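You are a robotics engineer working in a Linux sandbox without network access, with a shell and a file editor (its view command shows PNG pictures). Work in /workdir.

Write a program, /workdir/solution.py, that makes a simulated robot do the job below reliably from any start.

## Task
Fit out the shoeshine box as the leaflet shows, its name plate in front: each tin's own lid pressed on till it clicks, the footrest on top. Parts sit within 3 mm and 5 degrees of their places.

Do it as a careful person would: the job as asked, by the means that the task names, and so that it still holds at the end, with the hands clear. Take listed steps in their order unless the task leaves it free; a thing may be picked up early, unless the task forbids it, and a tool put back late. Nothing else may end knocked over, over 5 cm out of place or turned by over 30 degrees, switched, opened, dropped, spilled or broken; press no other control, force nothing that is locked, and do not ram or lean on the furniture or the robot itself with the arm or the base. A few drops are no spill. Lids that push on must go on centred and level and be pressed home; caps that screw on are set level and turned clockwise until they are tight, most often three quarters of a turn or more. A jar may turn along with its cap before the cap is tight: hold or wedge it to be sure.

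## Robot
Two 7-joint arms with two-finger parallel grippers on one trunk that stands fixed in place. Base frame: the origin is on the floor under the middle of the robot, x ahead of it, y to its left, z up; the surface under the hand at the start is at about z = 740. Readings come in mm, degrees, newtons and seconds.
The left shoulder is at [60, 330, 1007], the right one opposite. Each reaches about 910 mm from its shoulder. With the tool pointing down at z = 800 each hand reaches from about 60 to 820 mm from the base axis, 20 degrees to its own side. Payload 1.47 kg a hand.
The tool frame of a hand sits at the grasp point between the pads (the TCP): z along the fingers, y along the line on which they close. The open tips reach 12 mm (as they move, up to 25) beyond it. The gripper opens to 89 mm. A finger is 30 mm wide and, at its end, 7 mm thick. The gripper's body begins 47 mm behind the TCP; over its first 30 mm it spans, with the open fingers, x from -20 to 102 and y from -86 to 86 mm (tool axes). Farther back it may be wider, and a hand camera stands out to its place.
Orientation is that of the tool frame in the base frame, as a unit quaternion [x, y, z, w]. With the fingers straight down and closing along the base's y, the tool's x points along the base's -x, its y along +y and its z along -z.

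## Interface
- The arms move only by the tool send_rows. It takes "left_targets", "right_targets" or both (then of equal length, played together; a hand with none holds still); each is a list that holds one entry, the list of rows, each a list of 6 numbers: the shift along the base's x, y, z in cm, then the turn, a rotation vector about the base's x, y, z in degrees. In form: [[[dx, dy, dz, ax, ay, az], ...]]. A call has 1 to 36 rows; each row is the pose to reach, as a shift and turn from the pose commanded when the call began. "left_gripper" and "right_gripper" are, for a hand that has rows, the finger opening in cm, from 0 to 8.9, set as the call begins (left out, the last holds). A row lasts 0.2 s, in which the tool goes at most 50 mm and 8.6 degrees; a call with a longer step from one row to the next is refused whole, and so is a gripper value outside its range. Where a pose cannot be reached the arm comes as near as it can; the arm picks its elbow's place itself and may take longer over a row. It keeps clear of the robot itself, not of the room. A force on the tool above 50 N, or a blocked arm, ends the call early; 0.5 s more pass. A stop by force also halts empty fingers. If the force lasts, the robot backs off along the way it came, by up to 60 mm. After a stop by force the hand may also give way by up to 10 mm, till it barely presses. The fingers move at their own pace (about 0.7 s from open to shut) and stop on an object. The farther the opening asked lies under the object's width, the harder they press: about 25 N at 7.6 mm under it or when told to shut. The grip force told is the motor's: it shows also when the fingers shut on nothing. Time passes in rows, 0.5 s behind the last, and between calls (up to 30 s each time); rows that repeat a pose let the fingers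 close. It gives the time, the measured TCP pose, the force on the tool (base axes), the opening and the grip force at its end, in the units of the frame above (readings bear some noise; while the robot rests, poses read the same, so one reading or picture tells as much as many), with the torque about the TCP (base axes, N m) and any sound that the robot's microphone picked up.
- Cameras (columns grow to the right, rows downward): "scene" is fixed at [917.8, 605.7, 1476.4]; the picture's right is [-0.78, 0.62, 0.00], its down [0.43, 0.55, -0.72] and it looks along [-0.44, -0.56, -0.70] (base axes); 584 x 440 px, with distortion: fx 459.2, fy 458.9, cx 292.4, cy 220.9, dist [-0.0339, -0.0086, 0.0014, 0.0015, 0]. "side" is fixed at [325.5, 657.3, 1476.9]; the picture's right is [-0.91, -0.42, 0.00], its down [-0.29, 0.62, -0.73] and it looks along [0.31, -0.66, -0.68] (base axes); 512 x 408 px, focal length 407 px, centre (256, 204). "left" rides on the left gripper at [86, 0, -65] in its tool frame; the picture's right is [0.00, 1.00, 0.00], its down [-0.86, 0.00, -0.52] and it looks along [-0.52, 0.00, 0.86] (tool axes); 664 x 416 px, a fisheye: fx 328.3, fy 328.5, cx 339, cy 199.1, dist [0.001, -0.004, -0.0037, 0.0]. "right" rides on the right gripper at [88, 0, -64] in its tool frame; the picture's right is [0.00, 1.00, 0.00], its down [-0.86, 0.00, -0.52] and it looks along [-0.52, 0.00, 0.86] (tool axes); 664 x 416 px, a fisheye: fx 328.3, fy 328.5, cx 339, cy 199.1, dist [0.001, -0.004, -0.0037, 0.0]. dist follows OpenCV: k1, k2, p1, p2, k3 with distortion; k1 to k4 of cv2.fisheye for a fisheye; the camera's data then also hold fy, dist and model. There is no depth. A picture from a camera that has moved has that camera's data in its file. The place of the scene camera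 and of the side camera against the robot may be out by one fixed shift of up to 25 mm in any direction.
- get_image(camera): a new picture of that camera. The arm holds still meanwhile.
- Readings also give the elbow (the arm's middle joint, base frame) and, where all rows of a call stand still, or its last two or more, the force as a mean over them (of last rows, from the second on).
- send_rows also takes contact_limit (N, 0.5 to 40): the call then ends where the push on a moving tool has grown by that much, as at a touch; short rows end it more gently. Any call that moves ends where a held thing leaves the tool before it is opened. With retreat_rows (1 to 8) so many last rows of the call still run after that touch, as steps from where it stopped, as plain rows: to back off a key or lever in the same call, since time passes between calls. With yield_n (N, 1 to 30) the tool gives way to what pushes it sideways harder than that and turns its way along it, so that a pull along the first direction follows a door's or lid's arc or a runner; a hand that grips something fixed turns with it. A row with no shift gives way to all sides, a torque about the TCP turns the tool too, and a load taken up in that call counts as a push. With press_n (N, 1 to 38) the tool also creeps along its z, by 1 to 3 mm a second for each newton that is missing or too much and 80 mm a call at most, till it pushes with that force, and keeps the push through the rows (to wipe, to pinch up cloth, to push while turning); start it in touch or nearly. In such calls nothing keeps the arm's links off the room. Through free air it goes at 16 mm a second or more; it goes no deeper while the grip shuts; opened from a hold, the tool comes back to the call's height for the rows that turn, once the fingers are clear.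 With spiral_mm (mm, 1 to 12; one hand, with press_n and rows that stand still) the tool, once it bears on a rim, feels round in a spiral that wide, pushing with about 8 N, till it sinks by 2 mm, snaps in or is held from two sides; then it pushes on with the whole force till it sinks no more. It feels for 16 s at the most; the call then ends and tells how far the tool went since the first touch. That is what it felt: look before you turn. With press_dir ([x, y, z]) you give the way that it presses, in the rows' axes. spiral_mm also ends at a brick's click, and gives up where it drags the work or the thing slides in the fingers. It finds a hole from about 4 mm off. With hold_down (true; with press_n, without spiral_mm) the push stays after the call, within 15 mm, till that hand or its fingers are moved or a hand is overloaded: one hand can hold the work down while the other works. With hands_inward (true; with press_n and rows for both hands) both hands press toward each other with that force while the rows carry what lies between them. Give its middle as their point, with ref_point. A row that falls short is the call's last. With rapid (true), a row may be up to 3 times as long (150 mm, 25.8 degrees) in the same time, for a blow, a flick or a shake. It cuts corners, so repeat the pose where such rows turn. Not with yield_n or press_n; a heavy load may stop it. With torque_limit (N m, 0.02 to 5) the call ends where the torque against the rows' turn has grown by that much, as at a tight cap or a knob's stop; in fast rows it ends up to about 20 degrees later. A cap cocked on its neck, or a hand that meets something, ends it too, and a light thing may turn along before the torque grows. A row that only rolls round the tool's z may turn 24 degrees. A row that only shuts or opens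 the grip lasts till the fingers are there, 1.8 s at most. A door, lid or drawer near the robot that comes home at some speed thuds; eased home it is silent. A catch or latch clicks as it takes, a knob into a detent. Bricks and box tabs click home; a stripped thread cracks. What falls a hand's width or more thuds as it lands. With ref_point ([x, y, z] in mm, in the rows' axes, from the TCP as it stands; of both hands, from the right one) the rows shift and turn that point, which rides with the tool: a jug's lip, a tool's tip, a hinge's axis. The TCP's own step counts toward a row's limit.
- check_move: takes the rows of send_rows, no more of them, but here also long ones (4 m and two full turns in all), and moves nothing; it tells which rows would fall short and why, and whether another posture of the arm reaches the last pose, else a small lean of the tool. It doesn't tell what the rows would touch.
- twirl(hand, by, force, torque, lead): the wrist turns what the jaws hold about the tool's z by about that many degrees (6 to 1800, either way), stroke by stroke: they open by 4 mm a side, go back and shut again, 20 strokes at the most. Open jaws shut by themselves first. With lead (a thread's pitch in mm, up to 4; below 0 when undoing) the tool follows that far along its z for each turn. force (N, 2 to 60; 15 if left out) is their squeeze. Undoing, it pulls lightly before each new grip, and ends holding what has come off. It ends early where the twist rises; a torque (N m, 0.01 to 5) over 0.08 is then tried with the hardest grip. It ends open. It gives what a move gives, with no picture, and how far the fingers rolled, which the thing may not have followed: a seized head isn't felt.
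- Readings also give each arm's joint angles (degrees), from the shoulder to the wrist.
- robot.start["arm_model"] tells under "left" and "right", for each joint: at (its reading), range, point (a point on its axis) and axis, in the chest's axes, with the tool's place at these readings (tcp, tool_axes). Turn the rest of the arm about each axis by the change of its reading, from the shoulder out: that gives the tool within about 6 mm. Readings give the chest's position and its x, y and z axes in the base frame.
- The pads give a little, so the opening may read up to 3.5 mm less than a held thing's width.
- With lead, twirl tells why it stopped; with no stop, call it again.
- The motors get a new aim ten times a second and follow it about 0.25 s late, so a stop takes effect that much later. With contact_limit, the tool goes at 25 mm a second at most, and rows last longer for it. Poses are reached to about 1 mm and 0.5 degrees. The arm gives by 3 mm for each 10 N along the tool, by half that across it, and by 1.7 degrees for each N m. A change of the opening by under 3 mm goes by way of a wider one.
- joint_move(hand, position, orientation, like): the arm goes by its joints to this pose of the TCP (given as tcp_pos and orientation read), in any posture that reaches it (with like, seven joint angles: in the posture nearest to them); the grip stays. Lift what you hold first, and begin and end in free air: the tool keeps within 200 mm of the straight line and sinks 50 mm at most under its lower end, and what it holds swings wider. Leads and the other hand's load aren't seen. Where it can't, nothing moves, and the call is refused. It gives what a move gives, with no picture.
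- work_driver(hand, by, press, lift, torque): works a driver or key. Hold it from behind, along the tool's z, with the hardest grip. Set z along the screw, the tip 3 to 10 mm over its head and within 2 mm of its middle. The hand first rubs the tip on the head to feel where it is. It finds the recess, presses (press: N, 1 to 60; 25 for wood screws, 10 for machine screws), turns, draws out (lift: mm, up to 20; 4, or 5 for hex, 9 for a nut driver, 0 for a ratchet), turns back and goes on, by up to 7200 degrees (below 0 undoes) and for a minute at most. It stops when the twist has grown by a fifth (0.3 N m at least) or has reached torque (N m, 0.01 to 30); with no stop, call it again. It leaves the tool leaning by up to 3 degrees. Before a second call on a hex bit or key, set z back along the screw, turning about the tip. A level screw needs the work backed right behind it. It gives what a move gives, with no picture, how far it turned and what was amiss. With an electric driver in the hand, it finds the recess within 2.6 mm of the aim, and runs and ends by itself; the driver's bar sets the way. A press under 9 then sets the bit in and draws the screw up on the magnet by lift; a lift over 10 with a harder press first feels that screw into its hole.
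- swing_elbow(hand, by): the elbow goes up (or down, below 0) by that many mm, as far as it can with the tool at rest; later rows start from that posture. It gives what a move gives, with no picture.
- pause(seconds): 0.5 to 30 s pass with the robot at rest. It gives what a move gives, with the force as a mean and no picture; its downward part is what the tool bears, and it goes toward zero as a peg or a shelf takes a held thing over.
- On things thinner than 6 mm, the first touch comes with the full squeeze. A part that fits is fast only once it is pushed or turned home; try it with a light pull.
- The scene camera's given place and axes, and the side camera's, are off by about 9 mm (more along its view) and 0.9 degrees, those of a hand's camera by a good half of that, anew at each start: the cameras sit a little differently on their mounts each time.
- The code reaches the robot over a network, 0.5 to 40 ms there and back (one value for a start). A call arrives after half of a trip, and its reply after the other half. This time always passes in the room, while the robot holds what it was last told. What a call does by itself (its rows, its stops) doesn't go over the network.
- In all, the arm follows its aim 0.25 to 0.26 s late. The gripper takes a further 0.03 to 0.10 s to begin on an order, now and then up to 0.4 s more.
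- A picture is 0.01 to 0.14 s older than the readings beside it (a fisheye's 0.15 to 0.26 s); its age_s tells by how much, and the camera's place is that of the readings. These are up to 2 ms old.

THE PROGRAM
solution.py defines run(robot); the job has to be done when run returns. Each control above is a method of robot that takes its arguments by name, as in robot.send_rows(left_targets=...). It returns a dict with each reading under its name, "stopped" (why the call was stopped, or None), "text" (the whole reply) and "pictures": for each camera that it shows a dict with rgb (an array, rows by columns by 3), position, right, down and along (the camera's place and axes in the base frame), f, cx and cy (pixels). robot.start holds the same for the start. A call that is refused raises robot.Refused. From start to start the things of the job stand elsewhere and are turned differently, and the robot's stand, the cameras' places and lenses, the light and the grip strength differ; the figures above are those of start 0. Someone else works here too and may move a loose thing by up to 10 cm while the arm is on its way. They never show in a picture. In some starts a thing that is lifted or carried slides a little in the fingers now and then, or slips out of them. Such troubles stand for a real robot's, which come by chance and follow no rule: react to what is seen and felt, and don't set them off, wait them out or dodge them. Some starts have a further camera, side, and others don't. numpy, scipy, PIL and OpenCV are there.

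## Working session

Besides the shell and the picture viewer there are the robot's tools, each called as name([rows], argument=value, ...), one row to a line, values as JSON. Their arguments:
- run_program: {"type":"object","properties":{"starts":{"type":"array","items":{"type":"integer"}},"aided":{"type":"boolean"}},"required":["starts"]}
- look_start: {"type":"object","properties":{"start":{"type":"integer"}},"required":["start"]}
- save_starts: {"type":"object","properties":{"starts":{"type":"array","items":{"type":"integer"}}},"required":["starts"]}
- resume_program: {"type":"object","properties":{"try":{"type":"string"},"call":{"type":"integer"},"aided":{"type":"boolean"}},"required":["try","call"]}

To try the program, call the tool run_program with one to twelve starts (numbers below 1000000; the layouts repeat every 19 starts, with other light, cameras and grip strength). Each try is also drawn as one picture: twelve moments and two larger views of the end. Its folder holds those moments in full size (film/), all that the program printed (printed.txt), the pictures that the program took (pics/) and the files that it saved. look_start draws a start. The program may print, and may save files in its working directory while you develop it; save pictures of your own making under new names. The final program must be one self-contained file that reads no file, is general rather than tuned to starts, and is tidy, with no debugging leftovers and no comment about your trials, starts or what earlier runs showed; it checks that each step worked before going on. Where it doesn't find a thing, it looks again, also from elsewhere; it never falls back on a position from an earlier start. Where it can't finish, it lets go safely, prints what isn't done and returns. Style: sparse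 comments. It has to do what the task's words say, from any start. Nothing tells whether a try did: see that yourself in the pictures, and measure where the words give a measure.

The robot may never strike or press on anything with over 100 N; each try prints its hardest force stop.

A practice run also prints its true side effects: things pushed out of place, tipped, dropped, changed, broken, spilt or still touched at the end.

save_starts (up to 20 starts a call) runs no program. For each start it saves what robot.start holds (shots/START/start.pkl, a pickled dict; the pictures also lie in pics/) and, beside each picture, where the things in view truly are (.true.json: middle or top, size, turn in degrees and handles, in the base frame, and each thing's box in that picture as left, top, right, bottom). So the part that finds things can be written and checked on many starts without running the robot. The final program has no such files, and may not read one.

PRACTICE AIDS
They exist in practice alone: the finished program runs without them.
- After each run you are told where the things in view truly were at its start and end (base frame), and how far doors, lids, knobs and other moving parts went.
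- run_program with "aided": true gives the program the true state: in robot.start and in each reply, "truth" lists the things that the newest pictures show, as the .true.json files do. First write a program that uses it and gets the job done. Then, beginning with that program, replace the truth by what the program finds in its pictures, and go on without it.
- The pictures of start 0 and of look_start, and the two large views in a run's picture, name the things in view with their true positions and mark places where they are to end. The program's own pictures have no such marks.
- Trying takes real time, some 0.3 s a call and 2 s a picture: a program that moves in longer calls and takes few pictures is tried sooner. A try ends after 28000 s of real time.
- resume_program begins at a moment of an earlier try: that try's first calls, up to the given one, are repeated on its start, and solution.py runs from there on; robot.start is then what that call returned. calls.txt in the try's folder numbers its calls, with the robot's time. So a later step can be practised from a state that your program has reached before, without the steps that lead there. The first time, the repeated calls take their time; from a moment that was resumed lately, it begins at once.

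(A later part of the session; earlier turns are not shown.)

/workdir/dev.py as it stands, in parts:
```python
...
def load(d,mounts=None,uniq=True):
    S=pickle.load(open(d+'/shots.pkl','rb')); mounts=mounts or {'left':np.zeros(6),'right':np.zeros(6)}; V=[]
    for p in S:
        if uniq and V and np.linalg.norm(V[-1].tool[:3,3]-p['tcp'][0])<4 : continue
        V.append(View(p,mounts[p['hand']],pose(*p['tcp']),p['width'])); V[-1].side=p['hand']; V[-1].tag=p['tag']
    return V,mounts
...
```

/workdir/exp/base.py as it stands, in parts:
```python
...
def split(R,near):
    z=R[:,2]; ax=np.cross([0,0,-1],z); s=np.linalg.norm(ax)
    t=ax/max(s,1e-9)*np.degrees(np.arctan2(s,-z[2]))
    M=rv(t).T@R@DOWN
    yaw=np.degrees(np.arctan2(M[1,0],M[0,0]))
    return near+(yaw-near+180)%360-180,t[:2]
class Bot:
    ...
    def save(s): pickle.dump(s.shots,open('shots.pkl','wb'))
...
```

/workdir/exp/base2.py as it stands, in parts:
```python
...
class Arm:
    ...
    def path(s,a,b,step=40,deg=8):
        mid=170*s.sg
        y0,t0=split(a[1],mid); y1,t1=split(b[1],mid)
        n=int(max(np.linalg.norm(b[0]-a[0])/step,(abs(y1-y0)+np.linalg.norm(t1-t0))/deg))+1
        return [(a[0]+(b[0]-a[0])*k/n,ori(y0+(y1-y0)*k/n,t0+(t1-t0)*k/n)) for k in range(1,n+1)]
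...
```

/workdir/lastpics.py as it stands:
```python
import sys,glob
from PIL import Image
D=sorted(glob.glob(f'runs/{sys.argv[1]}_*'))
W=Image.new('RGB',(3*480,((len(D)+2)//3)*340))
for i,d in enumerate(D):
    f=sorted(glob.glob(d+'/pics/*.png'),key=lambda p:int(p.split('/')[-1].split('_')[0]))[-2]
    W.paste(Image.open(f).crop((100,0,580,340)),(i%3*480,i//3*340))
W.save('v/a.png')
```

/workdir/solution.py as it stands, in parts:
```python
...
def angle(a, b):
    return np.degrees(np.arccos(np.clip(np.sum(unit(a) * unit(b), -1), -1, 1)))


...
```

View /workdir/v/a.png

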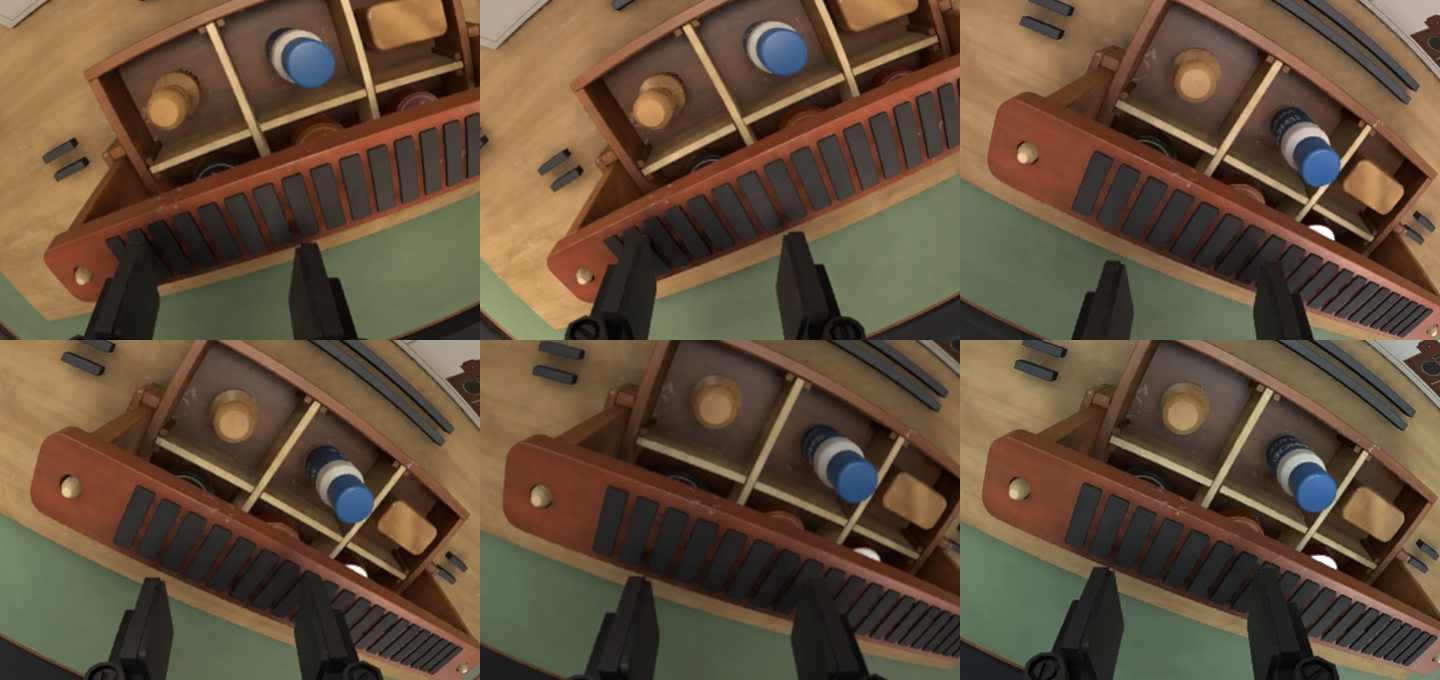

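run_program(starts=[110,111,112,113,114,115])

```text
start 110: the program ran to its end; ended at 1027 s after 586 calls; force stops 0; side effects: none; picture: runs/032_start110/film.png
truly, at the start (base frame, mm): long divider middle [751.0, -167.0, 769.0], turned -90.0 degrees; short divider middle [731.0, 168.0, 769.0], turned -90.0 degrees; footrest post middle [845.0, 94.0, 757.0], turned -137.0 degrees; short divider middle [731.0, -502.0, 769.0], turned -90.0 degrees; footrest post middle [338.0, -403.0, 746.0], turned -16.0 degrees; footrest middle [471.0, -167.0, 757.0], turned -90.0 degrees; small black polish tin middle [494.0, 234.0, 759.0], turned -30.0 degrees; small tan polish tin middle [490.0, 128.0, 759.0], turned -124.0 degrees; small oxblood polish tin middle [501.0, 54.0, 759.0], turned -90.0 degrees; wax dauber middle [810.0, 197.0, 783.0], turned -71.0 degrees; shoe white bottle middle [608.0, 281.0, 795.0], turned 121.0 degrees; small buffing brush middle [587.0, -399.0, 770.0], turned -174.0 degrees; small black polish lid middle [501.0, -470.0, 754.0], turned -90.0 degrees; small tan polish lid middle [501.0, -388.0, 754.0], turned -90.0 degrees; small oxblood polish lid middle [487.0, -598.0, 754.0], turned 99.0 degrees; shoeshine box middle [616.0, -167.0, 774.0], turned -90.0 degrees
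truly, at the end (base frame, mm): long divider middle [616.0, -167.0, 777.0], turned -90.0 degrees; short divider middle [616.0, -122.0, 777.0], turned 0.0 degrees; footrest post middle [617.0, -19.0, 834.0], turned 0.0 degrees; short divider middle [617.0, -212.0, 777.0], turned 0.0 degrees; footrest post middle [617.0, -314.0, 834.0], turned -180.0 degrees; footrest middle [616.0, -166.0, 900.0], turned -90.0 degrees; small black polish tin middle [573.0, -78.0, 767.0], turned -67.0 degrees; small tan polish tin middle [573.0, -167.0, 767.0], turned -126.0 degrees; small oxblood polish tin middle [573.0, -257.0, 767.0], turned -80.0 degrees; wax dauber middle [659.0, -77.0, 791.0], turned -137.0 degrees; shoe white bottle middle [658.0, -168.0, 803.0], turned 108.0 degrees; small buffing brush middle [660.0, -257.0, 778.0], turned -90.0 degrees; small black polish lid middle [573.0, -78.0, 775.0], turned 65.0 degrees; small tan polish lid middle [573.0, -167.0, 775.0], turned -33.0 degrees; small oxblood polish lid middle [573.0, -257.0, 775.0], turned 175.0 degrees; shoeshine box middle [616.0, -167.0, 774.0], turned -90.0 degrees
The box is fitted out.

start 111: the program ran to its end; ended at 1006 s after 585 calls; force stops 0; side effects: none; picture: runs/032_start111/film.png
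truly, at the start (base frame, mm): long divider middle [751.0, -67.0, 769.0], turned -90.0 degrees; short divider middle [731.0, 268.0, 769.0], turned -90.0 degrees; footrest post middle [465.0, 301.0, 755.0], turned 103.0 degrees; short divider middle [731.0, -402.0, 769.0], turned -90.0 degrees; footrest post middle [695.0, -449.0, 755.0], turned 13.0 degrees; footrest middle [471.0, -67.0, 757.0], turned -90.0 degrees; small black polish tin middle [482.0, 367.0, 759.0], turned -118.0 degrees; small tan polish tin middle [501.0, 236.0, 759.0], turned -90.0 degrees; small oxblood polish tin middle [501.0, 154.0, 759.0], turned -90.0 degrees; wax dauber middle [580.0, 277.0, 783.0], turned 78.0 degrees; shoe white bottle middle [812.0, 292.0, 795.0], turned -60.0 degrees; small buffing brush middle [411.0, -527.0, 761.0], turned -82.0 degrees; small black polish lid middle [501.0, -370.0, 754.0], turned -90.0 degrees; small tan polish lid middle [501.0, -288.0, 754.0], turned -90.0 degrees; small oxblood polish lid middle [500.0, -477.0, 754.0], turned 52.0 degrees; shoeshine box middle [616.0, -67.0, 774.0], turned -90.0 degrees
truly, at the end (base frame, mm): long divider middle [617.0, -67.0, 777.0], turned -90.0 degrees; short divider middle [616.0, -22.0, 777.0], turned 0.0 degrees; footrest post middle [617.0, 81.0, 834.0], turned 0.0 degrees; short divider middle [617.0, -111.0, 777.0], turned 0.0 degrees; footrest post middle [617.0, -214.0, 834.0], turned 180.0 degrees; footrest middle [617.0, -67.0, 900.0], turned -90.0 degrees; small black polish tin middle [572.0, 23.0, 767.0], turned -117.0 degrees; small tan polish tin middle [573.0, -66.0, 767.0], turned -127.0 degrees; small oxblood polish tin middle [574.0, -157.0, 767.0], turned -97.0 degrees; wax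 dauber middle [660.0, 24.0, 791.0], turned 69.0 degrees; shoe white bottle middle [659.0, -68.0, 803.0], turned -134.0 degrees; small buffing brush middle [660.0, -155.0, 778.0], turned 90.0 degrees; small black polish lid middle [572.0, 23.0, 775.0], turned -33.0 degrees; small tan polish lid middle [573.0, -66.0, 775.0], turned -57.0 degrees; small oxblood polish lid middle [574.0, -157.0, 775.0], turned 108.0 degrees
The box is fitted out.

start 112: the program ran to its end; ended at 1064 s after 633 calls; force stops 0; side effects: none; picture: runs/032_start112/film.png
truly, at the start (base frame, mm): long divider middle [751.0, 33.0, 769.0], turned -90.0 degrees; short divider middle [731.0, 368.0, 769.0], turned -90.0 degrees; footrest post middle [601.0, 237.0, 826.0], turned 16.0 degrees; short divider middle [731.0, -302.0, 769.0], turned -90.0 degrees; footrest post middle [636.0, -421.0, 754.0], turned 111.0 degrees; footrest middle [471.0, 33.0, 757.0], turned -90.0 degrees; small black polish tin middle [501.0, 418.0, 759.0], turned -90.0 degrees; small tan polish tin middle [501.0, 336.0, 759.0], turned -90.0 degrees; small oxblood polish tin middle [487.0, 263.0, 759.0], turned 127.0 degrees; wax dauber middle [407.0, 330.0, 774.0], turned -83.0 degrees; shoe white bottle middle [826.0, 316.0, 795.0], turned -117.0 degrees; small buffing brush middle [793.0, -378.0, 770.0], turned 74.0 degrees; small black polish lid middle [508.0, -264.0, 754.0], turned 32.0 degrees; small tan polish lid middle [501.0, -188.0, 754.0], turned -90.0 degrees; small oxblood polish lid middle [515.0, -404.0, 754.0], turned -128.0 degrees; shoeshine box middle [616.0, 33.0, 774.0], turned -90.0 degrees
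truly, at the end (base frame, mm): long divider middle [616.0, 33.0, 777.0], turned -90.0 degrees; short divider middle [616.0, 79.0, 777.0], turned -180.0 degrees; footrest post middle [616.0, 181.0, 834.0], turned 0.0 degrees; short divider middle [616.0, -11.0, 777.0], turned 180.0 degrees; footrest post middle [617.0, -114.0, 834.0], turned -180.0 degrees; footrest middle [617.0, 34.0, 900.0], turned -90.0 degrees; small black polish tin middle [574.0, 124.0, 767.0], turned -147.0 degrees; small tan polish tin middle [573.0, 33.0, 767.0], turned -145.0 degrees; small oxblood polish tin middle [574.0, -58.0, 767.0], turned 70.0 degrees; wax dauber middle [659.0, 124.0, 791.0], turned -102.0 degrees; shoe white bottle middle [659.0, 33.0, 803.0], turned -178.0 degrees; small buffing brush middle [659.0, -57.0, 778.0], turned 90.0 degrees; small black polish lid middle [574.0, 124.0, 775.0], turned 72.0 degrees; small tan polish lid middle [573.0, 33.0, 775.0], turned -63.0 degrees; small oxblood polish lid middle [574.0, -58.0, 775.0], turned -77.0 degrees; slat middle [288.0, -782.0, 756.0], turned -90.0 degrees
The box is fitted out.

start 113: the program ran to its end; ended at 1036 s after 596 calls; force stops 0; side effects: none; picture: runs/032_start113/film.png
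truly, at the start (base frame, mm): long divider middle [751.0, -117.0, 769.0], turned -90.0 degrees; short divider middle [731.0, 218.0, 769.0], turned -90.0 degrees; footrest post middle [374.0, -93.0, 746.0], turned -2.0 degrees; short divider middle [731.0, -452.0, 769.0], turned -90.0 degrees; footrest post middle [441.0, -473.0, 755.0], turned -109.0 degrees; footrest middle [471.0, -117.0, 757.0], turned -90.0 degrees; small black polish tin middle [501.0, 268.0, 759.0], turned -90.0 degrees; small tan polish tin middle [501.0, 186.0, 759.0], turned -90.0 degrees; small oxblood polish tin middle [501.0, 104.0, 759.0], turned -90.0 degrees; wax dauber middle [520.0, 415.0, 757.0], turned -145.0 degrees; shoe white bottle middle [652.0, 392.0, 757.0], turned 178.0 degrees; small buffing brush middle [389.0, -314.0, 761.0], turned 110.0 degrees; small black polish lid middle [501.0, -420.0, 754.0], turned -90.0 degrees; small tan polish lid middle [513.0, -343.0, 754.0], turned -170.0 degrees; small oxblood polish lid middle [491.0, -545.0, 754.0], turned 113.0 degrees; shoeshine box middle [616.0, -117.0, 774.0], turned -90.0 degrees
truly, at the end (base frame, mm): long divider middle [616.0, -117.0, 777.0], turned -90.0 degrees; short divider middle [616.0, -72.0, 777.0], turned 0.0 degrees; footrest post middle [617.0, 30.0, 834.0], turned 180.0 degrees; short divider middle [617.0, -162.0, 777.0], turned 0.0 degrees; footrest post middle [617.0, -264.0, 834.0], turned 180.0 degrees; footrest middle [617.0, -117.0, 900.0], turned -90.0 degrees; small black polish tin middle [574.0, -26.0, 767.0], turned -129.0 degrees; small tan polish tin middle [574.0, -117.0, 767.0], turned -121.0 degrees; small oxblood polish tin middle [573.0, -207.0, 767.0], turned -102.0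 degrees; wax dauber middle [660.0, -27.0, 791.0], turned -89.0 degrees; shoe white bottle middle [660.0, -117.0, 803.0], turned 54.0 degrees; small buffing brush middle [659.0, -207.0, 778.0], turned -90.0 degrees; small black polish lid middle [574.0, -26.0, 775.0], turned -30.0 degrees; small tan polish lid middle [574.0, -117.0, 775.0], turned -130.0 degrees; small oxblood polish lid middle [573.0, -207.0, 775.0], turned -132.0 degrees
the oxblood tin is no longer where it was
The box is fitted out.

start 114: the program ran to its end; ended at 1149 s after 673 calls; force stops 0; side effects: none; picture: runs/032_start114/film.png
truly, at the start (base frame, mm): long divider middle [751.0, -67.0, 769.0], turned -90.0 degrees; short divider middle [731.0, 268.0, 769.0], turned -90.0 degrees; footrest post middle [600.0, 250.0, 755.0], turned -149.0 degrees; short divider middle [731.0, -402.0, 769.0], turned -90.0 degrees; footrest post middle [469.0, -549.0, 746.0], turned -85.0 degrees; footrest middle [471.0, -67.0, 757.0], turned -90.0 degrees; small black polish tin middle [518.0, 359.0, 759.0], turned 172.0 degrees; small tan polish tin middle [501.0, 236.0, 759.0], turned -90.0 degrees; small oxblood polish tin middle [501.0, 154.0, 759.0], turned -90.0 degrees; wax dauber middle [563.0, 194.0, 783.0], turned -38.0 degrees; shoe white bottle middle [828.0, 276.0, 795.0], turned 84.0 degrees; small buffing brush middle [642.0, -380.0, 770.0], turned -17.0 degrees; small black polish lid middle [520.0, -375.0, 754.0], turned -50.0 degrees; small tan polish lid middle [501.0, -288.0, 754.0], turned -90.0 degrees; small oxblood polish lid middle [501.0, -452.0, 754.0], turned -90.0 degrees; shoeshine box middle [616.0, -67.0, 774.0], turned -90.0 degrees
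truly, at the end (base frame, mm): long divider middle [617.0, -67.0, 777.0], turned -90.0 degrees; short divider middle [617.0, -22.0, 777.0], turned 0.0 degrees; footrest post middle [615.0, 80.0, 834.0], turned 0.0 degrees; short divider middle [617.0, -112.0, 777.0], turned 0.0 degrees; footrest post middle [617.0, -214.0, 834.0], turned -180.0 degrees; footrest middle [616.0, -67.0, 900.0], turned -90.0 degrees; small black polish tin middle [574.0, 23.0, 767.0], turned 123.0 degrees; small tan polish tin middle [573.0, -67.0, 767.0], turned -129.0 degrees; small oxblood polish tin middle [574.0, -156.0, 767.0], turned -96.0 degrees; wax dauber middle [659.0, 24.0, 791.0], turned -54.0 degrees; shoe white bottle middle [659.0, -66.0, 803.0], turned -17.0 degrees; small buffing brush middle [660.0, -157.0, 778.0], turned 90.0 degrees; small black polish lid middle [574.0, 23.0, 775.0], turned -4.0 degrees; small tan polish lid middle [573.0, -67.0, 775.0], turned -57.0 degrees; small oxblood polish lid middle [574.0, -156.0, 775.0], turned -33.0 degrees
the post slipped out of the fingers
the footrest slipped out of the fingers
The box is fitted out.

start 115: the program ran to its end; ended at 1153 s after 673 calls; force stops 0; side effects: none; picture: runs/032_start115/film.png
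truly, at the start (base frame, mm): long divider middle [751.0, -167.0, 769.0], turned -90.0 degrees; short divider middle [731.0, 168.0, 769.0], turned -90.0 degrees; footrest post middle [674.0, 159.0, 755.0], turned 170.0 degrees; short divider middle [731.0, -502.0, 769.0], turned -90.0 degrees; footrest post middle [679.0, -341.0, 793.0], turned 0.0 degrees; footrest middle [471.0, -167.0, 757.0], turned -90.0 degrees; small black polish tin middle [501.0, 218.0, 759.0], turned -90.0 degrees; small tan polish tin middle [501.0, 136.0, 759.0], turned -90.0 degrees; small oxblood polish tin middle [501.0, 54.0, 759.0], turned -90.0 degrees; wax dauber middle [616.0, 368.0, 757.0], turned -1.0 degrees; shoe white bottle middle [306.0, -33.0, 786.0], turned 143.0 degrees; small buffing brush middle [673.0, -521.0, 770.0], turned 78.0 degrees; small black polish lid middle [501.0, -470.0, 754.0], turned -90.0 degrees; small tan polish lid middle [501.0, -388.0, 754.0], turned -90.0 degrees; small oxblood polish lid middle [501.0, -552.0, 754.0], turned -90.0 degrees; shoeshine box middle [616.0, -167.0, 774.0], turned -90.0 degrees
truly, at the end (base frame, mm): long divider middle [618.0, -167.0, 777.0], turned -90.0 degrees; short divider middle [618.0, -123.0, 777.0], turned 0.0 degrees; footrest post middle [618.0, -20.0, 834.0], turned 0.0 degrees; short divider middle [619.0, -213.0, 777.0], turned 0.0 degrees; footrest post middle [619.0, -315.0, 834.0], turned 1.0 degrees; footrest middle [619.0, -167.0, 900.0], turned -90.0 degrees; small black polish tin middle [575.0, -77.0, 767.0], turned -34.0 degrees; small tan polish tin middle [575.0, -167.0, 767.0], turned -89.0 degrees; small oxblood polish tin middle [575.0, -258.0, 767.0], turned -91.0 degrees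; wax dauber middle [661.0, -77.0, 791.0], turned 163.0 degrees; shoe white bottle middle [661.0, -167.0, 803.0], turned 115.0 degrees; small buffing brush middle [661.0, -257.0, 778.0], turned -90.0 degrees; small black polish lid middle [575.0, -77.0, 775.0], turned -26.0 degrees; small tan polish lid middle [575.0, -167.0, 775.0], turned -127.0 degrees; small oxblood polish lid middle [575.0, -258.0, 775.0], turned -11.0 degrees; shoeshine box middle [618.0, -167.0, 774.0], turned -90.0 degrees
the tan tin is no longer where it was
The box is fitted out.
```

```bash
cd /workdir; cat > /tmp/chk.py <<'EOF'
import numpy as np
# long, short+, post+, short-, post-, footrest, black, tan, oxblood, dauber, bottle, brush ; box at start
R={104:([666,33,665,78,665,180,666,-12,666,-115,666,33,623,122,622,33,623,-57,708,124,709,33,709,-56],(666,33)),
105:([615,-18,615,27,615,129,616,-63,616,-165,615,-18,573,71,572,-19,573,-108,658,72,658,-18,660,-108],(616,-17)),
106:([666,-67,666,-21,666,81,667,-111,667,-214,667,-66,623,24,623,-66,624,-155,709,24,708,-67,709,-155],(666,-67)),
107:([616,-67,616,-21,616,81,617,-111,617,-214,617,-66,574,24,572,-66,572,-157,658,23,659,-65,658,-157],(616,-67)),
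108:([616,-167,616,-122,617,-20,617,-212,616,-314,616,-167,573,-77,574,-168,574,-258,660,-77,659,-167,660,-257],(616,-167)),
109:([618,-116,617,-70,616,31,618,-161,618,-263,617,-116,574,-26,573,-115,575,-205,659,-24,660,-116,660,-205],(616,-117)),
110:([616,-167,616,-122,617,-19,617,-212,617,-314,616,-166,573,-78,573,-167,573,-257,659,-77,658,-168,660,-257],(616,-167)),
111:([617,-67,616,-22,617,81,617,-111,617,-214,617,-67,572,23,573,-66,574,-157,660,24,659,-68,660,-155],(616,-67)),
112:([616,33,616,79,616,181,616,-11,617,-114,617,34,574,124,573,33,574,-58,659,124,659,33,659,-57],(616,33)),
113:([616,-117,616,-72,617,30,617,-162,617,-264,617,-117,574,-26,574,-117,573,-207,660,-27,660,-117,659,-207],(616,-117)),
114:([617,-67,617,-22,615,80,617,-112,617,-214,616,-67,574,23,573,-67,574,-156,659,24,659,-66,660,-157],(616,-67)),
115:([618,-167,618,-123,618,-20,619,-213,619,-315,619,-167,575,-77,575,-167,575,-258,661,-77,661,-167,661,-257],(616,-167))}
N='long short+ post+ short- post- footrest black tan oxblood dauber bottle brush'.split()
S=np.array([0,45j,147.7j,-45j,-147.7j,0,-43+90j,-43,-43-90j,43+90j,43,43-90j])
for k,(v,b) in R.items():
    p=np.array(v[::2])+1j*np.array(v[1::2]); c=p[:6].mean(); r=np.sum((p[:6]-c)*S[:6].conj()); r/=abs(r)
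    e=abs(p-c-r*S); print(k,'box shift %.1f turn %.1f | worst %.1f %s'%(abs(c-complex(*b)),np.degrees(np.angle(r)),e.max(),N[e.argmax()]))
EOF
python3 /tmp/chk.py; python3 lastpics.py 032; cmp solution.py final_031.py && cmp solution.py runs/032_start115/solution.py && echo same; head -5 runs/032_start114/calls.txt; grep -ci "thud\|snap" runs/03[12]*/calls.txt; grep -n "open(\|pickle\|truth\|start [0-9]\|trial run\|debug" solution.py; grep -n "#" solution.py | grep -v -- "-----"
```

```text
104 box shift 0.4 turn 0.2 | worst 1.0 dauber
105 box shift 1.2 turn 0.2 | worst 1.3 black
106 box shift 0.8 turn 0.2 | worst 1.7 bottle
107 box shift 0.8 turn 0.2 | worst 2.0 brush
108 box shift 0.3 turn -0.1 | worst 1.4 oxblood
109 box shift 1.8 turn 0.4 | worst 1.8 tan
110 box shift 0.6 turn 0.1 | worst 2.0 bottle
111 box shift 0.9 turn 0.1 | worst 1.8 black
112 box shift 0.7 turn 0.2 | worst 1.6 oxblood
113 box shift 0.7 turn 0.1 | worst 1.1 black
114 box shift 0.5 turn 0.4 | worst 1.3 oxblood
115 box shift 2.5 turn 0.2 | worst 0.9 oxblood
same
1 3.3 s joint_move
2 6.3 s joint_move
3 11.1 s send_rows
4 11.1 s get_image
5 14.3 s send_rows
runs/031_start104/calls.txt:0
runs/031_start105/calls.txt:0
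runs/031_start106/calls.txt:0
runs/031_start107/calls.txt:0
runs/031_start108/calls.txt:0
runs/031_start109/calls.txt:0
runs/032_start110/calls.txt:0
runs/032_start111/calls.txt:0
runs/032_start112/calls.txt:0
runs/032_start113/calls.txt:0
runs/032_start114/calls.txt:0
runs/032_start115/calls.txt:0
100:# Each material's colour in shade, in plain light and in glare, and how far its hue strays.
316:# Where a divider's notches lie along it, and at which edge they open.
335:# The ways in which each kind of part can lie; it is set aside in the first.
349:# The leaflet's steps: each part with its place in the box, whose name plate faces along -x.
359:# How far above its seat a part meets what it has to fit into.
627:# How freely a fit may shift a thing along, and turn it about, three axes.
747:    # A tin on edge mirrors the wood, so there its bands have to tell.
1242:            # The chamfer of a socket leads a post in, given a firmer push.
1308:        # A divider in its rails follows a hand that leans a little, which lengthens the reach.
1457:# Views for the left hand, mirrored for the right: spot from the box's middle, distance, azimuth, pitch.
1464:# The room that is left free round the spot where a part went missing.
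1668:        # A divider beside its slots has one face just where the other belongs.
1686:            # One view tells distance poorly, and parts slide downward.
1910:        # A lid that touches down early has brought its tin along, so it is fast.
```

View /workdir/v/a.png

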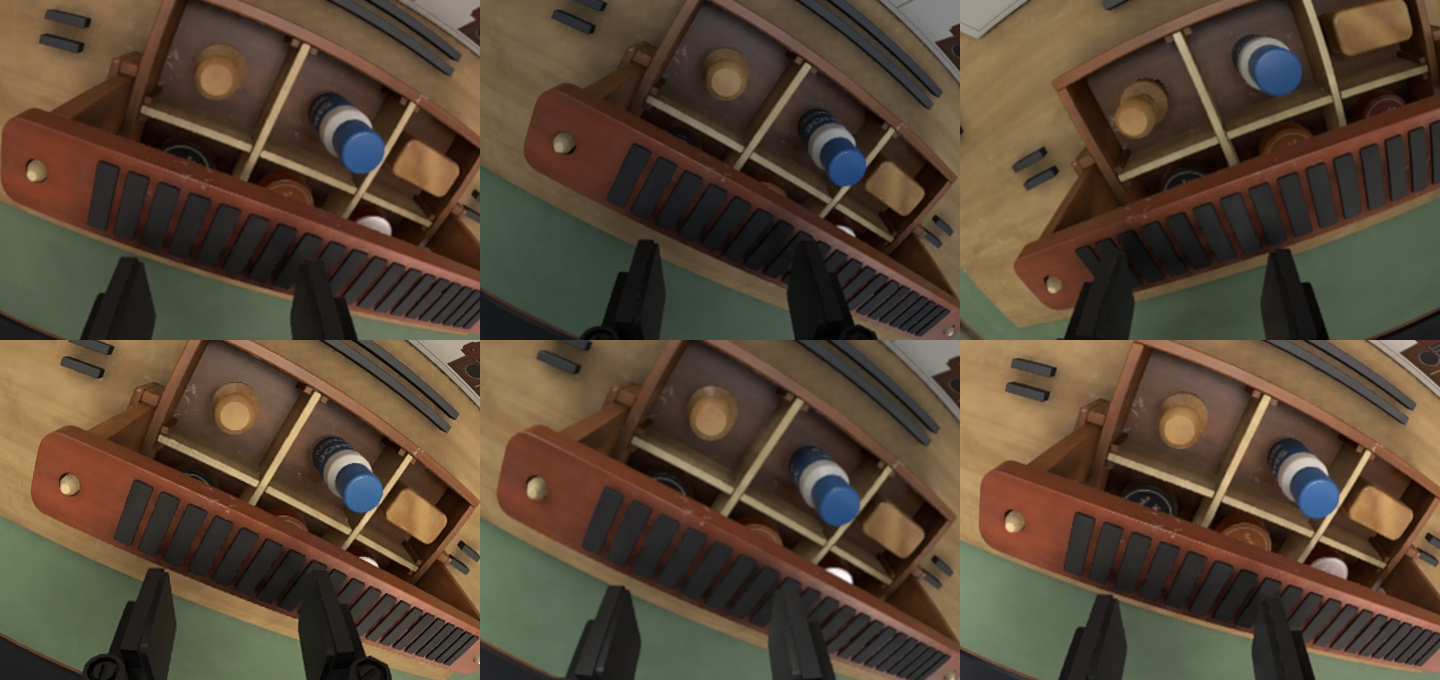

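run_program(starts=[116,117,118,119,120,121])

```text
start 116: the program ran to its end; ended at 1053 s after 614 calls; force stops 0; side effects: none; picture: runs/033_start116/film.png
truly, at the start (base frame, mm): long divider middle [751.0, -167.0, 769.0], turned -90.0 degrees; short divider middle [731.0, 168.0, 769.0], turned -90.0 degrees; footrest post middle [366.0, -114.0, 746.0], turned -171.0 degrees; short divider middle [731.0, -502.0, 769.0], turned -90.0 degrees; footrest post middle [563.0, -367.0, 755.0], turned -142.0 degrees; footrest middle [471.0, -167.0, 757.0], turned -90.0 degrees; small black polish tin middle [507.0, 204.0, 759.0], turned -91.0 degrees; small tan polish tin middle [501.0, 136.0, 759.0], turned -90.0 degrees; small oxblood polish tin middle [483.0, 51.0, 759.0], turned 10.0 degrees; wax dauber middle [585.0, 99.0, 783.0], turned 169.0 degrees; shoe white bottle middle [491.0, 321.0, 786.0], turned 59.0 degrees; small buffing brush middle [561.0, -480.0, 770.0], turned 91.0 degrees; small black polish lid middle [501.0, -470.0, 754.0], turned -90.0 degrees; small tan polish lid middle [501.0, -388.0, 754.0], turned -90.0 degrees; small oxblood polish lid middle [509.0, -633.0, 751.0], turned 151.0 degrees; shoeshine box middle [616.0, -167.0, 774.0], turned -90.0 degrees
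truly, at the end (base frame, mm): long divider middle [616.0, -167.0, 777.0], turned -90.0 degrees; short divider middle [616.0, -122.0, 777.0], turned 0.0 degrees; footrest post middle [616.0, -19.0, 834.0], turned 180.0 degrees; short divider middle [616.0, -212.0, 777.0], turned 0.0 degrees; footrest post middle [616.0, -315.0, 834.0], turned 180.0 degrees; footrest middle [616.0, -167.0, 900.0], turned -90.0 degrees; small black polish tin middle [573.0, -77.0, 767.0], turned -93.0 degrees; small tan polish tin middle [573.0, -167.0, 767.0], turned -90.0 degrees; small oxblood polish tin middle [573.0, -256.0, 767.0], turned 10.0 degrees; wax dauber middle [658.0, -77.0, 791.0], turned 153.0 degrees; shoe white bottle middle [659.0, -167.0, 803.0], turned -73.0 degrees; small buffing brush middle [658.0, -256.0, 778.0], turned -90.0 degrees; small black polish lid middle [573.0, -77.0, 775.0], turned -32.0 degrees; small tan polish lid middle [573.0, -167.0, 775.0], turned -57.0 degrees; small oxblood polish lid middle [573.0, -256.0, 775.0], turned -107.0 degrees; shoeshine box middle [616.0, -167.0, 774.0], turned -90.0 degrees
The box is fitted out.

start 117: the program ran to its end; ended at 1038 s after 620 calls; force stops 0; side effects: none; picture: runs/033_start117/film.png
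truly, at the start (base frame, mm): long divider middle [751.0, -67.0, 769.0], turned -90.0 degrees; short divider middle [731.0, 268.0, 769.0], turned -90.0 degrees; footrest post middle [415.0, 216.0, 752.0], turned 157.0 degrees; short divider middle [731.0, -402.0, 769.0], turned -90.0 degrees; footrest post middle [386.0, -372.0, 751.0], turned 71.0 degrees; footrest middle [471.0, -67.0, 757.0], turned -90.0 degrees; small black polish tin middle [503.0, 367.0, 759.0], turned -152.0 degrees; small tan polish tin middle [490.0, 244.0, 759.0], turned -30.0 degrees; small oxblood polish tin middle [501.0, 154.0, 759.0], turned -90.0 degrees; wax dauber middle [778.0, 259.0, 783.0], turned 64.0 degrees; shoe white bottle middle [285.0, 185.0, 786.0], turned -98.0 degrees; small buffing brush middle [644.0, -439.0, 770.0], turned 158.0 degrees; small black polish lid middle [501.0, -370.0, 754.0], turned -90.0 degrees; small tan polish lid middle [501.0, -288.0, 754.0], turned -90.0 degrees; small oxblood polish lid middle [501.0, -452.0, 754.0], turned -90.0 degrees; shoeshine box middle [616.0, -67.0, 774.0], turned -90.0 degrees
truly, at the end (base frame, mm): long divider middle [615.0, -67.0, 777.0], turned -89.0 degrees; short divider middle [615.0, -23.0, 777.0], turned 0.0 degrees; footrest post middle [614.0, 80.0, 834.0], turned 0.0 degrees; short divider middle [616.0, -113.0, 777.0], turned 0.0 degrees; footrest post middle [616.0, -215.0, 834.0], turned -180.0 degrees; footrest middle [615.0, -67.0, 900.0], turned -90.0 degrees; small black polish tin middle [571.0, 21.0, 767.0], turned 166.0 degrees; small tan polish tin middle [573.0, -67.0, 767.0], turned -72.0 degrees; small oxblood polish tin middle [574.0, -159.0, 767.0], turned -93.0 degrees; wax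 dauber middle [658.0, 22.0, 791.0], turned 16.0 degrees; shoe white bottle middle [658.0, -68.0, 803.0], turned 19.0 degrees; small buffing brush middle [659.0, -158.0, 778.0], turned -89.0 degrees; small black polish lid middle [571.0, 21.0, 775.0], turned -33.0 degrees; small tan polish lid middle [573.0, -67.0, 775.0], turned 33.0 degrees; small oxblood polish lid middle [574.0, -159.0, 775.0], turned -23.0 degrees
The box is fitted out.

start 118: the program ran to its end; ended at 1197 s after 714 calls; force stops 0; side effects: none; picture: runs/033_start118/film.png
truly, at the start (base frame, mm): long divider middle [751.0, -67.0, 769.0], turned -90.0 degrees; short divider middle [731.0, 268.0, 769.0], turned -90.0 degrees; footrest post middle [310.0, 179.0, 746.0], turned -24.0 degrees; short divider middle [731.0, -402.0, 769.0], turned -90.0 degrees; footrest post middle [401.0, -391.0, 751.0], turned -126.0 degrees; footrest middle [471.0, -67.0, 757.0], turned -90.0 degrees; small black polish tin middle [501.0, 318.0, 759.0], turned -90.0 degrees; small tan polish tin middle [501.0, 236.0, 759.0], turned -90.0 degrees; small oxblood polish tin middle [501.0, 154.0, 759.0], turned -90.0 degrees; wax dauber middle [669.0, 345.0, 783.0], turned 133.0 degrees; shoe white bottle middle [838.0, 172.0, 795.0], turned 89.0 degrees; small buffing brush middle [645.0, -412.0, 770.0], turned 83.0 degrees; small black polish lid middle [489.0, -389.0, 754.0], turned 162.0 degrees; small tan polish lid middle [501.0, -288.0, 754.0], turned -90.0 degrees; small oxblood polish lid middle [501.0, -488.0, 754.0], turned 52.0 degrees; shoeshine box middle [616.0, -67.0, 774.0], turned -90.0 degrees
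truly, at the end (base frame, mm): long divider middle [616.0, -67.0, 777.0], turned -90.0 degrees; short divider middle [616.0, -23.0, 777.0], turned 0.0 degrees; footrest post middle [617.0, 80.0, 834.0], turned 0.0 degrees; short divider middle [616.0, -112.0, 777.0], turned 0.0 degrees; footrest post middle [615.0, -214.0, 834.0], turned 180.0 degrees; footrest middle [617.0, -68.0, 900.0], turned -90.0 degrees; small black polish tin middle [574.0, 23.0, 767.0], turned -133.0 degrees; small tan polish tin middle [574.0, -68.0, 767.0], turned -125.0 degrees; small oxblood polish tin middle [572.0, -157.0, 767.0], turned -88.0 degrees; wax dauber middle [660.0, 22.0, 791.0], turned 123.0 degrees; shoe white bottle middle [659.0, -69.0, 803.0], turned -6.0 degrees; small buffing brush middle [658.0, -159.0, 778.0], turned -91.0 degrees; small black polish lid middle [574.0, 23.0, 775.0], turned -167.0 degrees; small tan polish lid middle [574.0, -68.0, 775.0], turned -44.0 degrees; small oxblood polish lid middle [572.0, -157.0, 775.0], turned 120.0 degrees
the brush slipped out of the fingers
The box is fitted out.

start 119: the program ran to its end; ended at 1004 s after 590 calls; force stops 0; side effects: none; picture: runs/033_start119/film.png
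truly, at the start (base frame, mm): long divider middle [751.0, -17.0, 769.0], turned -90.0 degrees; short divider middle [731.0, 318.0, 769.0], turned -90.0 degrees; footrest post middle [487.0, 427.0, 755.0], turned 135.0 degrees; short divider middle [731.0, -352.0, 769.0], turned -90.0 degrees; footrest post middle [689.0, -239.0, 755.0], turned 171.0 degrees; footrest middle [471.0, -17.0, 757.0], turned -90.0 degrees; small black polish tin middle [501.0, 368.0, 759.0], turned -90.0 degrees; small tan polish tin middle [485.0, 293.0, 759.0], turned 66.0 degrees; small oxblood polish tin middle [501.0, 204.0, 759.0], turned -90.0 degrees; wax dauber middle [668.0, 314.0, 783.0], turned 81.0 degrees; shoe white bottle middle [588.0, 346.0, 795.0], turned -4.0 degrees; small buffing brush middle [598.0, -303.0, 770.0], turned 10.0 degrees; small black polish lid middle [501.0, -320.0, 754.0], turned -90.0 degrees; small tan polish lid middle [501.0, -238.0, 754.0], turned -90.0 degrees; small oxblood polish lid middle [494.0, -438.0, 754.0], turned -15.0 degrees; shoeshine box middle [616.0, -17.0, 774.0], turned -90.0 degrees
truly, at the end (base frame, mm): long divider middle [616.0, -17.0, 777.0], turned -90.0 degrees; short divider middle [616.0, 28.0, 777.0], turned 0.0 degrees; footrest post middle [616.0, 131.0, 834.0], turned 0.0 degrees; short divider middle [617.0, -62.0, 777.0], turned 0.0 degrees; footrest post middle [616.0, -165.0, 834.0], turned -180.0 degrees; footrest middle [616.0, -17.0, 900.0], turned -90.0 degrees; small black polish tin middle [573.0, 73.0, 767.0], turned -110.0 degrees; small tan polish tin middle [573.0, -18.0, 767.0], turned 26.0 degrees; small oxblood polish tin middle [572.0, -108.0, 767.0], turned -120.0 degrees; wax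 dauber middle [658.0, 74.0, 791.0], turned 62.0 degrees; shoe white bottle middle [659.0, -16.0, 803.0], turned -139.0 degrees; small buffing brush middle [660.0, -107.0, 778.0], turned 90.0 degrees; small black polish lid middle [573.0, 73.0, 775.0], turned -57.0 degrees; small tan polish lid middle [573.0, -18.0, 775.0], turned -59.0 degrees; small oxblood polish lid middle [572.0, -108.0, 775.0], turned 44.0 degrees
the oxblood lid is no longer where it was
The box is fitted out.

start 120: the program ran to its end; ended at 1082 s after 640 calls; force stops 0; side effects: none; picture: runs/033_start120/film.png
truly, at the start (base frame, mm): long divider middle [751.0, -67.0, 769.0], turned -90.0 degrees; short divider middle [731.0, 268.0, 769.0], turned -90.0 degrees; footrest post middle [444.0, 393.0, 754.0], turned 23.0 degrees; short divider middle [731.0, -402.0, 769.0], turned -90.0 degrees; footrest post middle [646.0, -503.0, 755.0], turned 10.0 degrees; footrest middle [471.0, -67.0, 757.0], turned -90.0 degrees; small black polish tin middle [501.0, 318.0, 759.0], turned -90.0 degrees; small tan polish tin middle [501.0, 236.0, 759.0], turned -90.0 degrees; small oxblood polish tin middle [501.0, 154.0, 759.0], turned -90.0 degrees; wax dauber middle [693.0, 146.0, 783.0], turned -169.0 degrees; shoe white bottle middle [597.0, 451.0, 757.0], turned -178.0 degrees; small buffing brush middle [476.0, -547.0, 766.0], turned -64.0 degrees; small black polish lid middle [501.0, -370.0, 754.0], turned -90.0 degrees; small tan polish lid middle [501.0, -288.0, 754.0], turned -90.0 degrees; small oxblood polish lid middle [501.0, -452.0, 754.0], turned -90.0 degrees; shoeshine box middle [616.0, -67.0, 774.0], turned -90.0 degrees
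truly, at the end (base frame, mm): long divider middle [617.0, -67.0, 777.0], turned -90.0 degrees; short divider middle [617.0, -21.0, 777.0], turned 0.0 degrees; footrest post middle [616.0, 80.0, 834.0], turned 0.0 degrees; short divider middle [617.0, -111.0, 777.0], turned 0.0 degrees; footrest post middle [617.0, -215.0, 834.0], turned -180.0 degrees; footrest middle [618.0, -68.0, 900.0], turned -90.0 degrees; small black polish tin middle [574.0, 23.0, 767.0], turned -116.0 degrees; small tan polish tin middle [574.0, -66.0, 767.0], turned -126.0 degrees; small oxblood polish tin middle [574.0, -158.0, 767.0], turned -92.0 degrees; wax dauber middle [659.0, 24.0, 791.0], turned 158.0 degrees; shoe white bottle middle [660.0, -67.0, 803.0], turned -21.0 degrees; small buffing brush middle [660.0, -156.0, 778.0], turned 90.0 degrees; small black polish lid middle [574.0, 23.0, 775.0], turned -39.0 degrees; small tan polish lid middle [574.0, -66.0, 775.0], turned -56.0 degrees; small oxblood polish lid middle [574.0, -158.0, 775.0], turned -34.0 degrees
the post slipped out of the fingers
The box is fitted out.

start 121: the program ran to its end; ended at 1011 s after 608 calls; force stops 0; side effects: none; picture: runs/033_start121/film.png
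truly, at the start (base frame, mm): long divider middle [751.0, -67.0, 769.0], turned -90.0 degrees; short divider middle [731.0, 268.0, 769.0], turned -90.0 degrees; footrest post middle [418.0, 150.0, 753.0], turned 55.0 degrees; short divider middle [731.0, -402.0, 769.0], turned -90.0 degrees; footrest post middle [425.0, -319.0, 752.0], turned -159.0 degrees; footrest middle [471.0, -67.0, 757.0], turned -90.0 degrees; small black polish tin middle [507.0, 357.0, 759.0], turned -18.0 degrees; small tan polish tin middle [501.0, 236.0, 759.0], turned -90.0 degrees; small oxblood polish tin middle [517.0, 167.0, 759.0], turned 116.0 degrees; wax dauber middle [812.0, 259.0, 783.0], turned 72.0 degrees; shoe white bottle middle [310.0, 305.0, 786.0], turned -40.0 degrees; small buffing brush middle [340.0, -77.0, 761.0], turned 159.0 degrees; small black polish lid middle [501.0, -370.0, 754.0], turned -90.0 degrees; small tan polish lid middle [501.0, -288.0, 754.0], turned -90.0 degrees; small oxblood polish lid middle [501.0, -452.0, 754.0], turned -90.0 degrees; shoeshine box middle [616.0, -67.0, 774.0], turned -90.0 degrees
truly, at the end (base frame, mm): long divider middle [613.0, -66.0, 777.0], turned -90.0 degrees; short divider middle [612.0, -21.0, 777.0], turned 0.0 degrees; footrest post middle [611.0, 81.0, 834.0], turned 0.0 degrees; short divider middle [613.0, -112.0, 777.0], turned 0.0 degrees; footrest post middle [614.0, -214.0, 834.0], turned -180.0 degrees; footrest middle [612.0, -66.0, 900.0], turned -90.0 degrees; small black polish tin middle [569.0, 23.0, 767.0], turned -59.0 degrees; small tan polish tin middle [569.0, -66.0, 767.0], turned -121.0 degrees; small oxblood polish tin middle [570.0, -157.0, 767.0], turned 117.0 degrees; wax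 dauber middle [655.0, 24.0, 791.0], turned 21.0 degrees; shoe white bottle middle [654.0, -65.0, 803.0], turned 60.0 degrees; small buffing brush middle [656.0, -156.0, 778.0], turned -90.0 degrees; small black polish lid middle [569.0, 23.0, 775.0], turned -36.0 degrees; small tan polish lid middle [569.0, -66.0, 775.0], turned -59.0 degrees; small oxblood polish lid middle [570.0, -157.0, 775.0], turned -24.0 degrees
The box is fitted out.
```

```bash
cd /workdir; OMP_NUM_THREADS=1 python3 - <<'EOF'
import glob,pickle,numpy as np,os
for f in sorted(glob.glob('runs/*/meta.pkl')):
    try: M=pickle.load(open(f,'rb'))
    except Exception as e: continue
    B=[u['centre'] for m in M for u in m['truth'] if u['name']=='shoeshine box']
    if B:
        d=np.subtract(B[-1],B[0])
        if np.linalg.norm(d)>2.4: print(f.split('/')[1],B[0],d,os.path.exists(f.replace('meta.pkl','film.png')))
EOF
```

```text
012_start57 [616.0, -67.0, 774.0] [-13. -10.   0.] True
013_start57 [616.0, -67.0, 774.0] [-1. -3.  0.] True
019_start63 [616.0, -67.0, 774.0] [-3. -1.  0.] True
023_start71 [616.0, -117.0, 774.0] [ 2. -3.  0.] True
024_start76 [616.0, -67.0, 774.0] [-2.  3.  0.] True
025_start84 [666.0, -17.0, 774.0] [ 5. -8.  0.] True
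026_start87 [666.0, -67.0, 774.0] [-5. -6.  0.] True
027_start87 [666.0, -67.0, 774.0] [ 0. -5.  0.] True
027_start94 [616.0, -117.0, 774.0] [-1.  3.  0.] True
028_start94 [616.0, -117.0, 774.0] [-3.  0.  0.] True
```

```bash
cd /workdir && python3 - <<'EOF'
from PIL import Image
W=Image.new('RGB',(1280,800))
for i,r in enumerate(('012_start57','025_start84')):
    W.paste(Image.open(f'runs/{r}/film.png').crop((0,600,1280,1000)),(0,400*i))
W.save('v/a.png')
EOF
```

```text
(no output)
```

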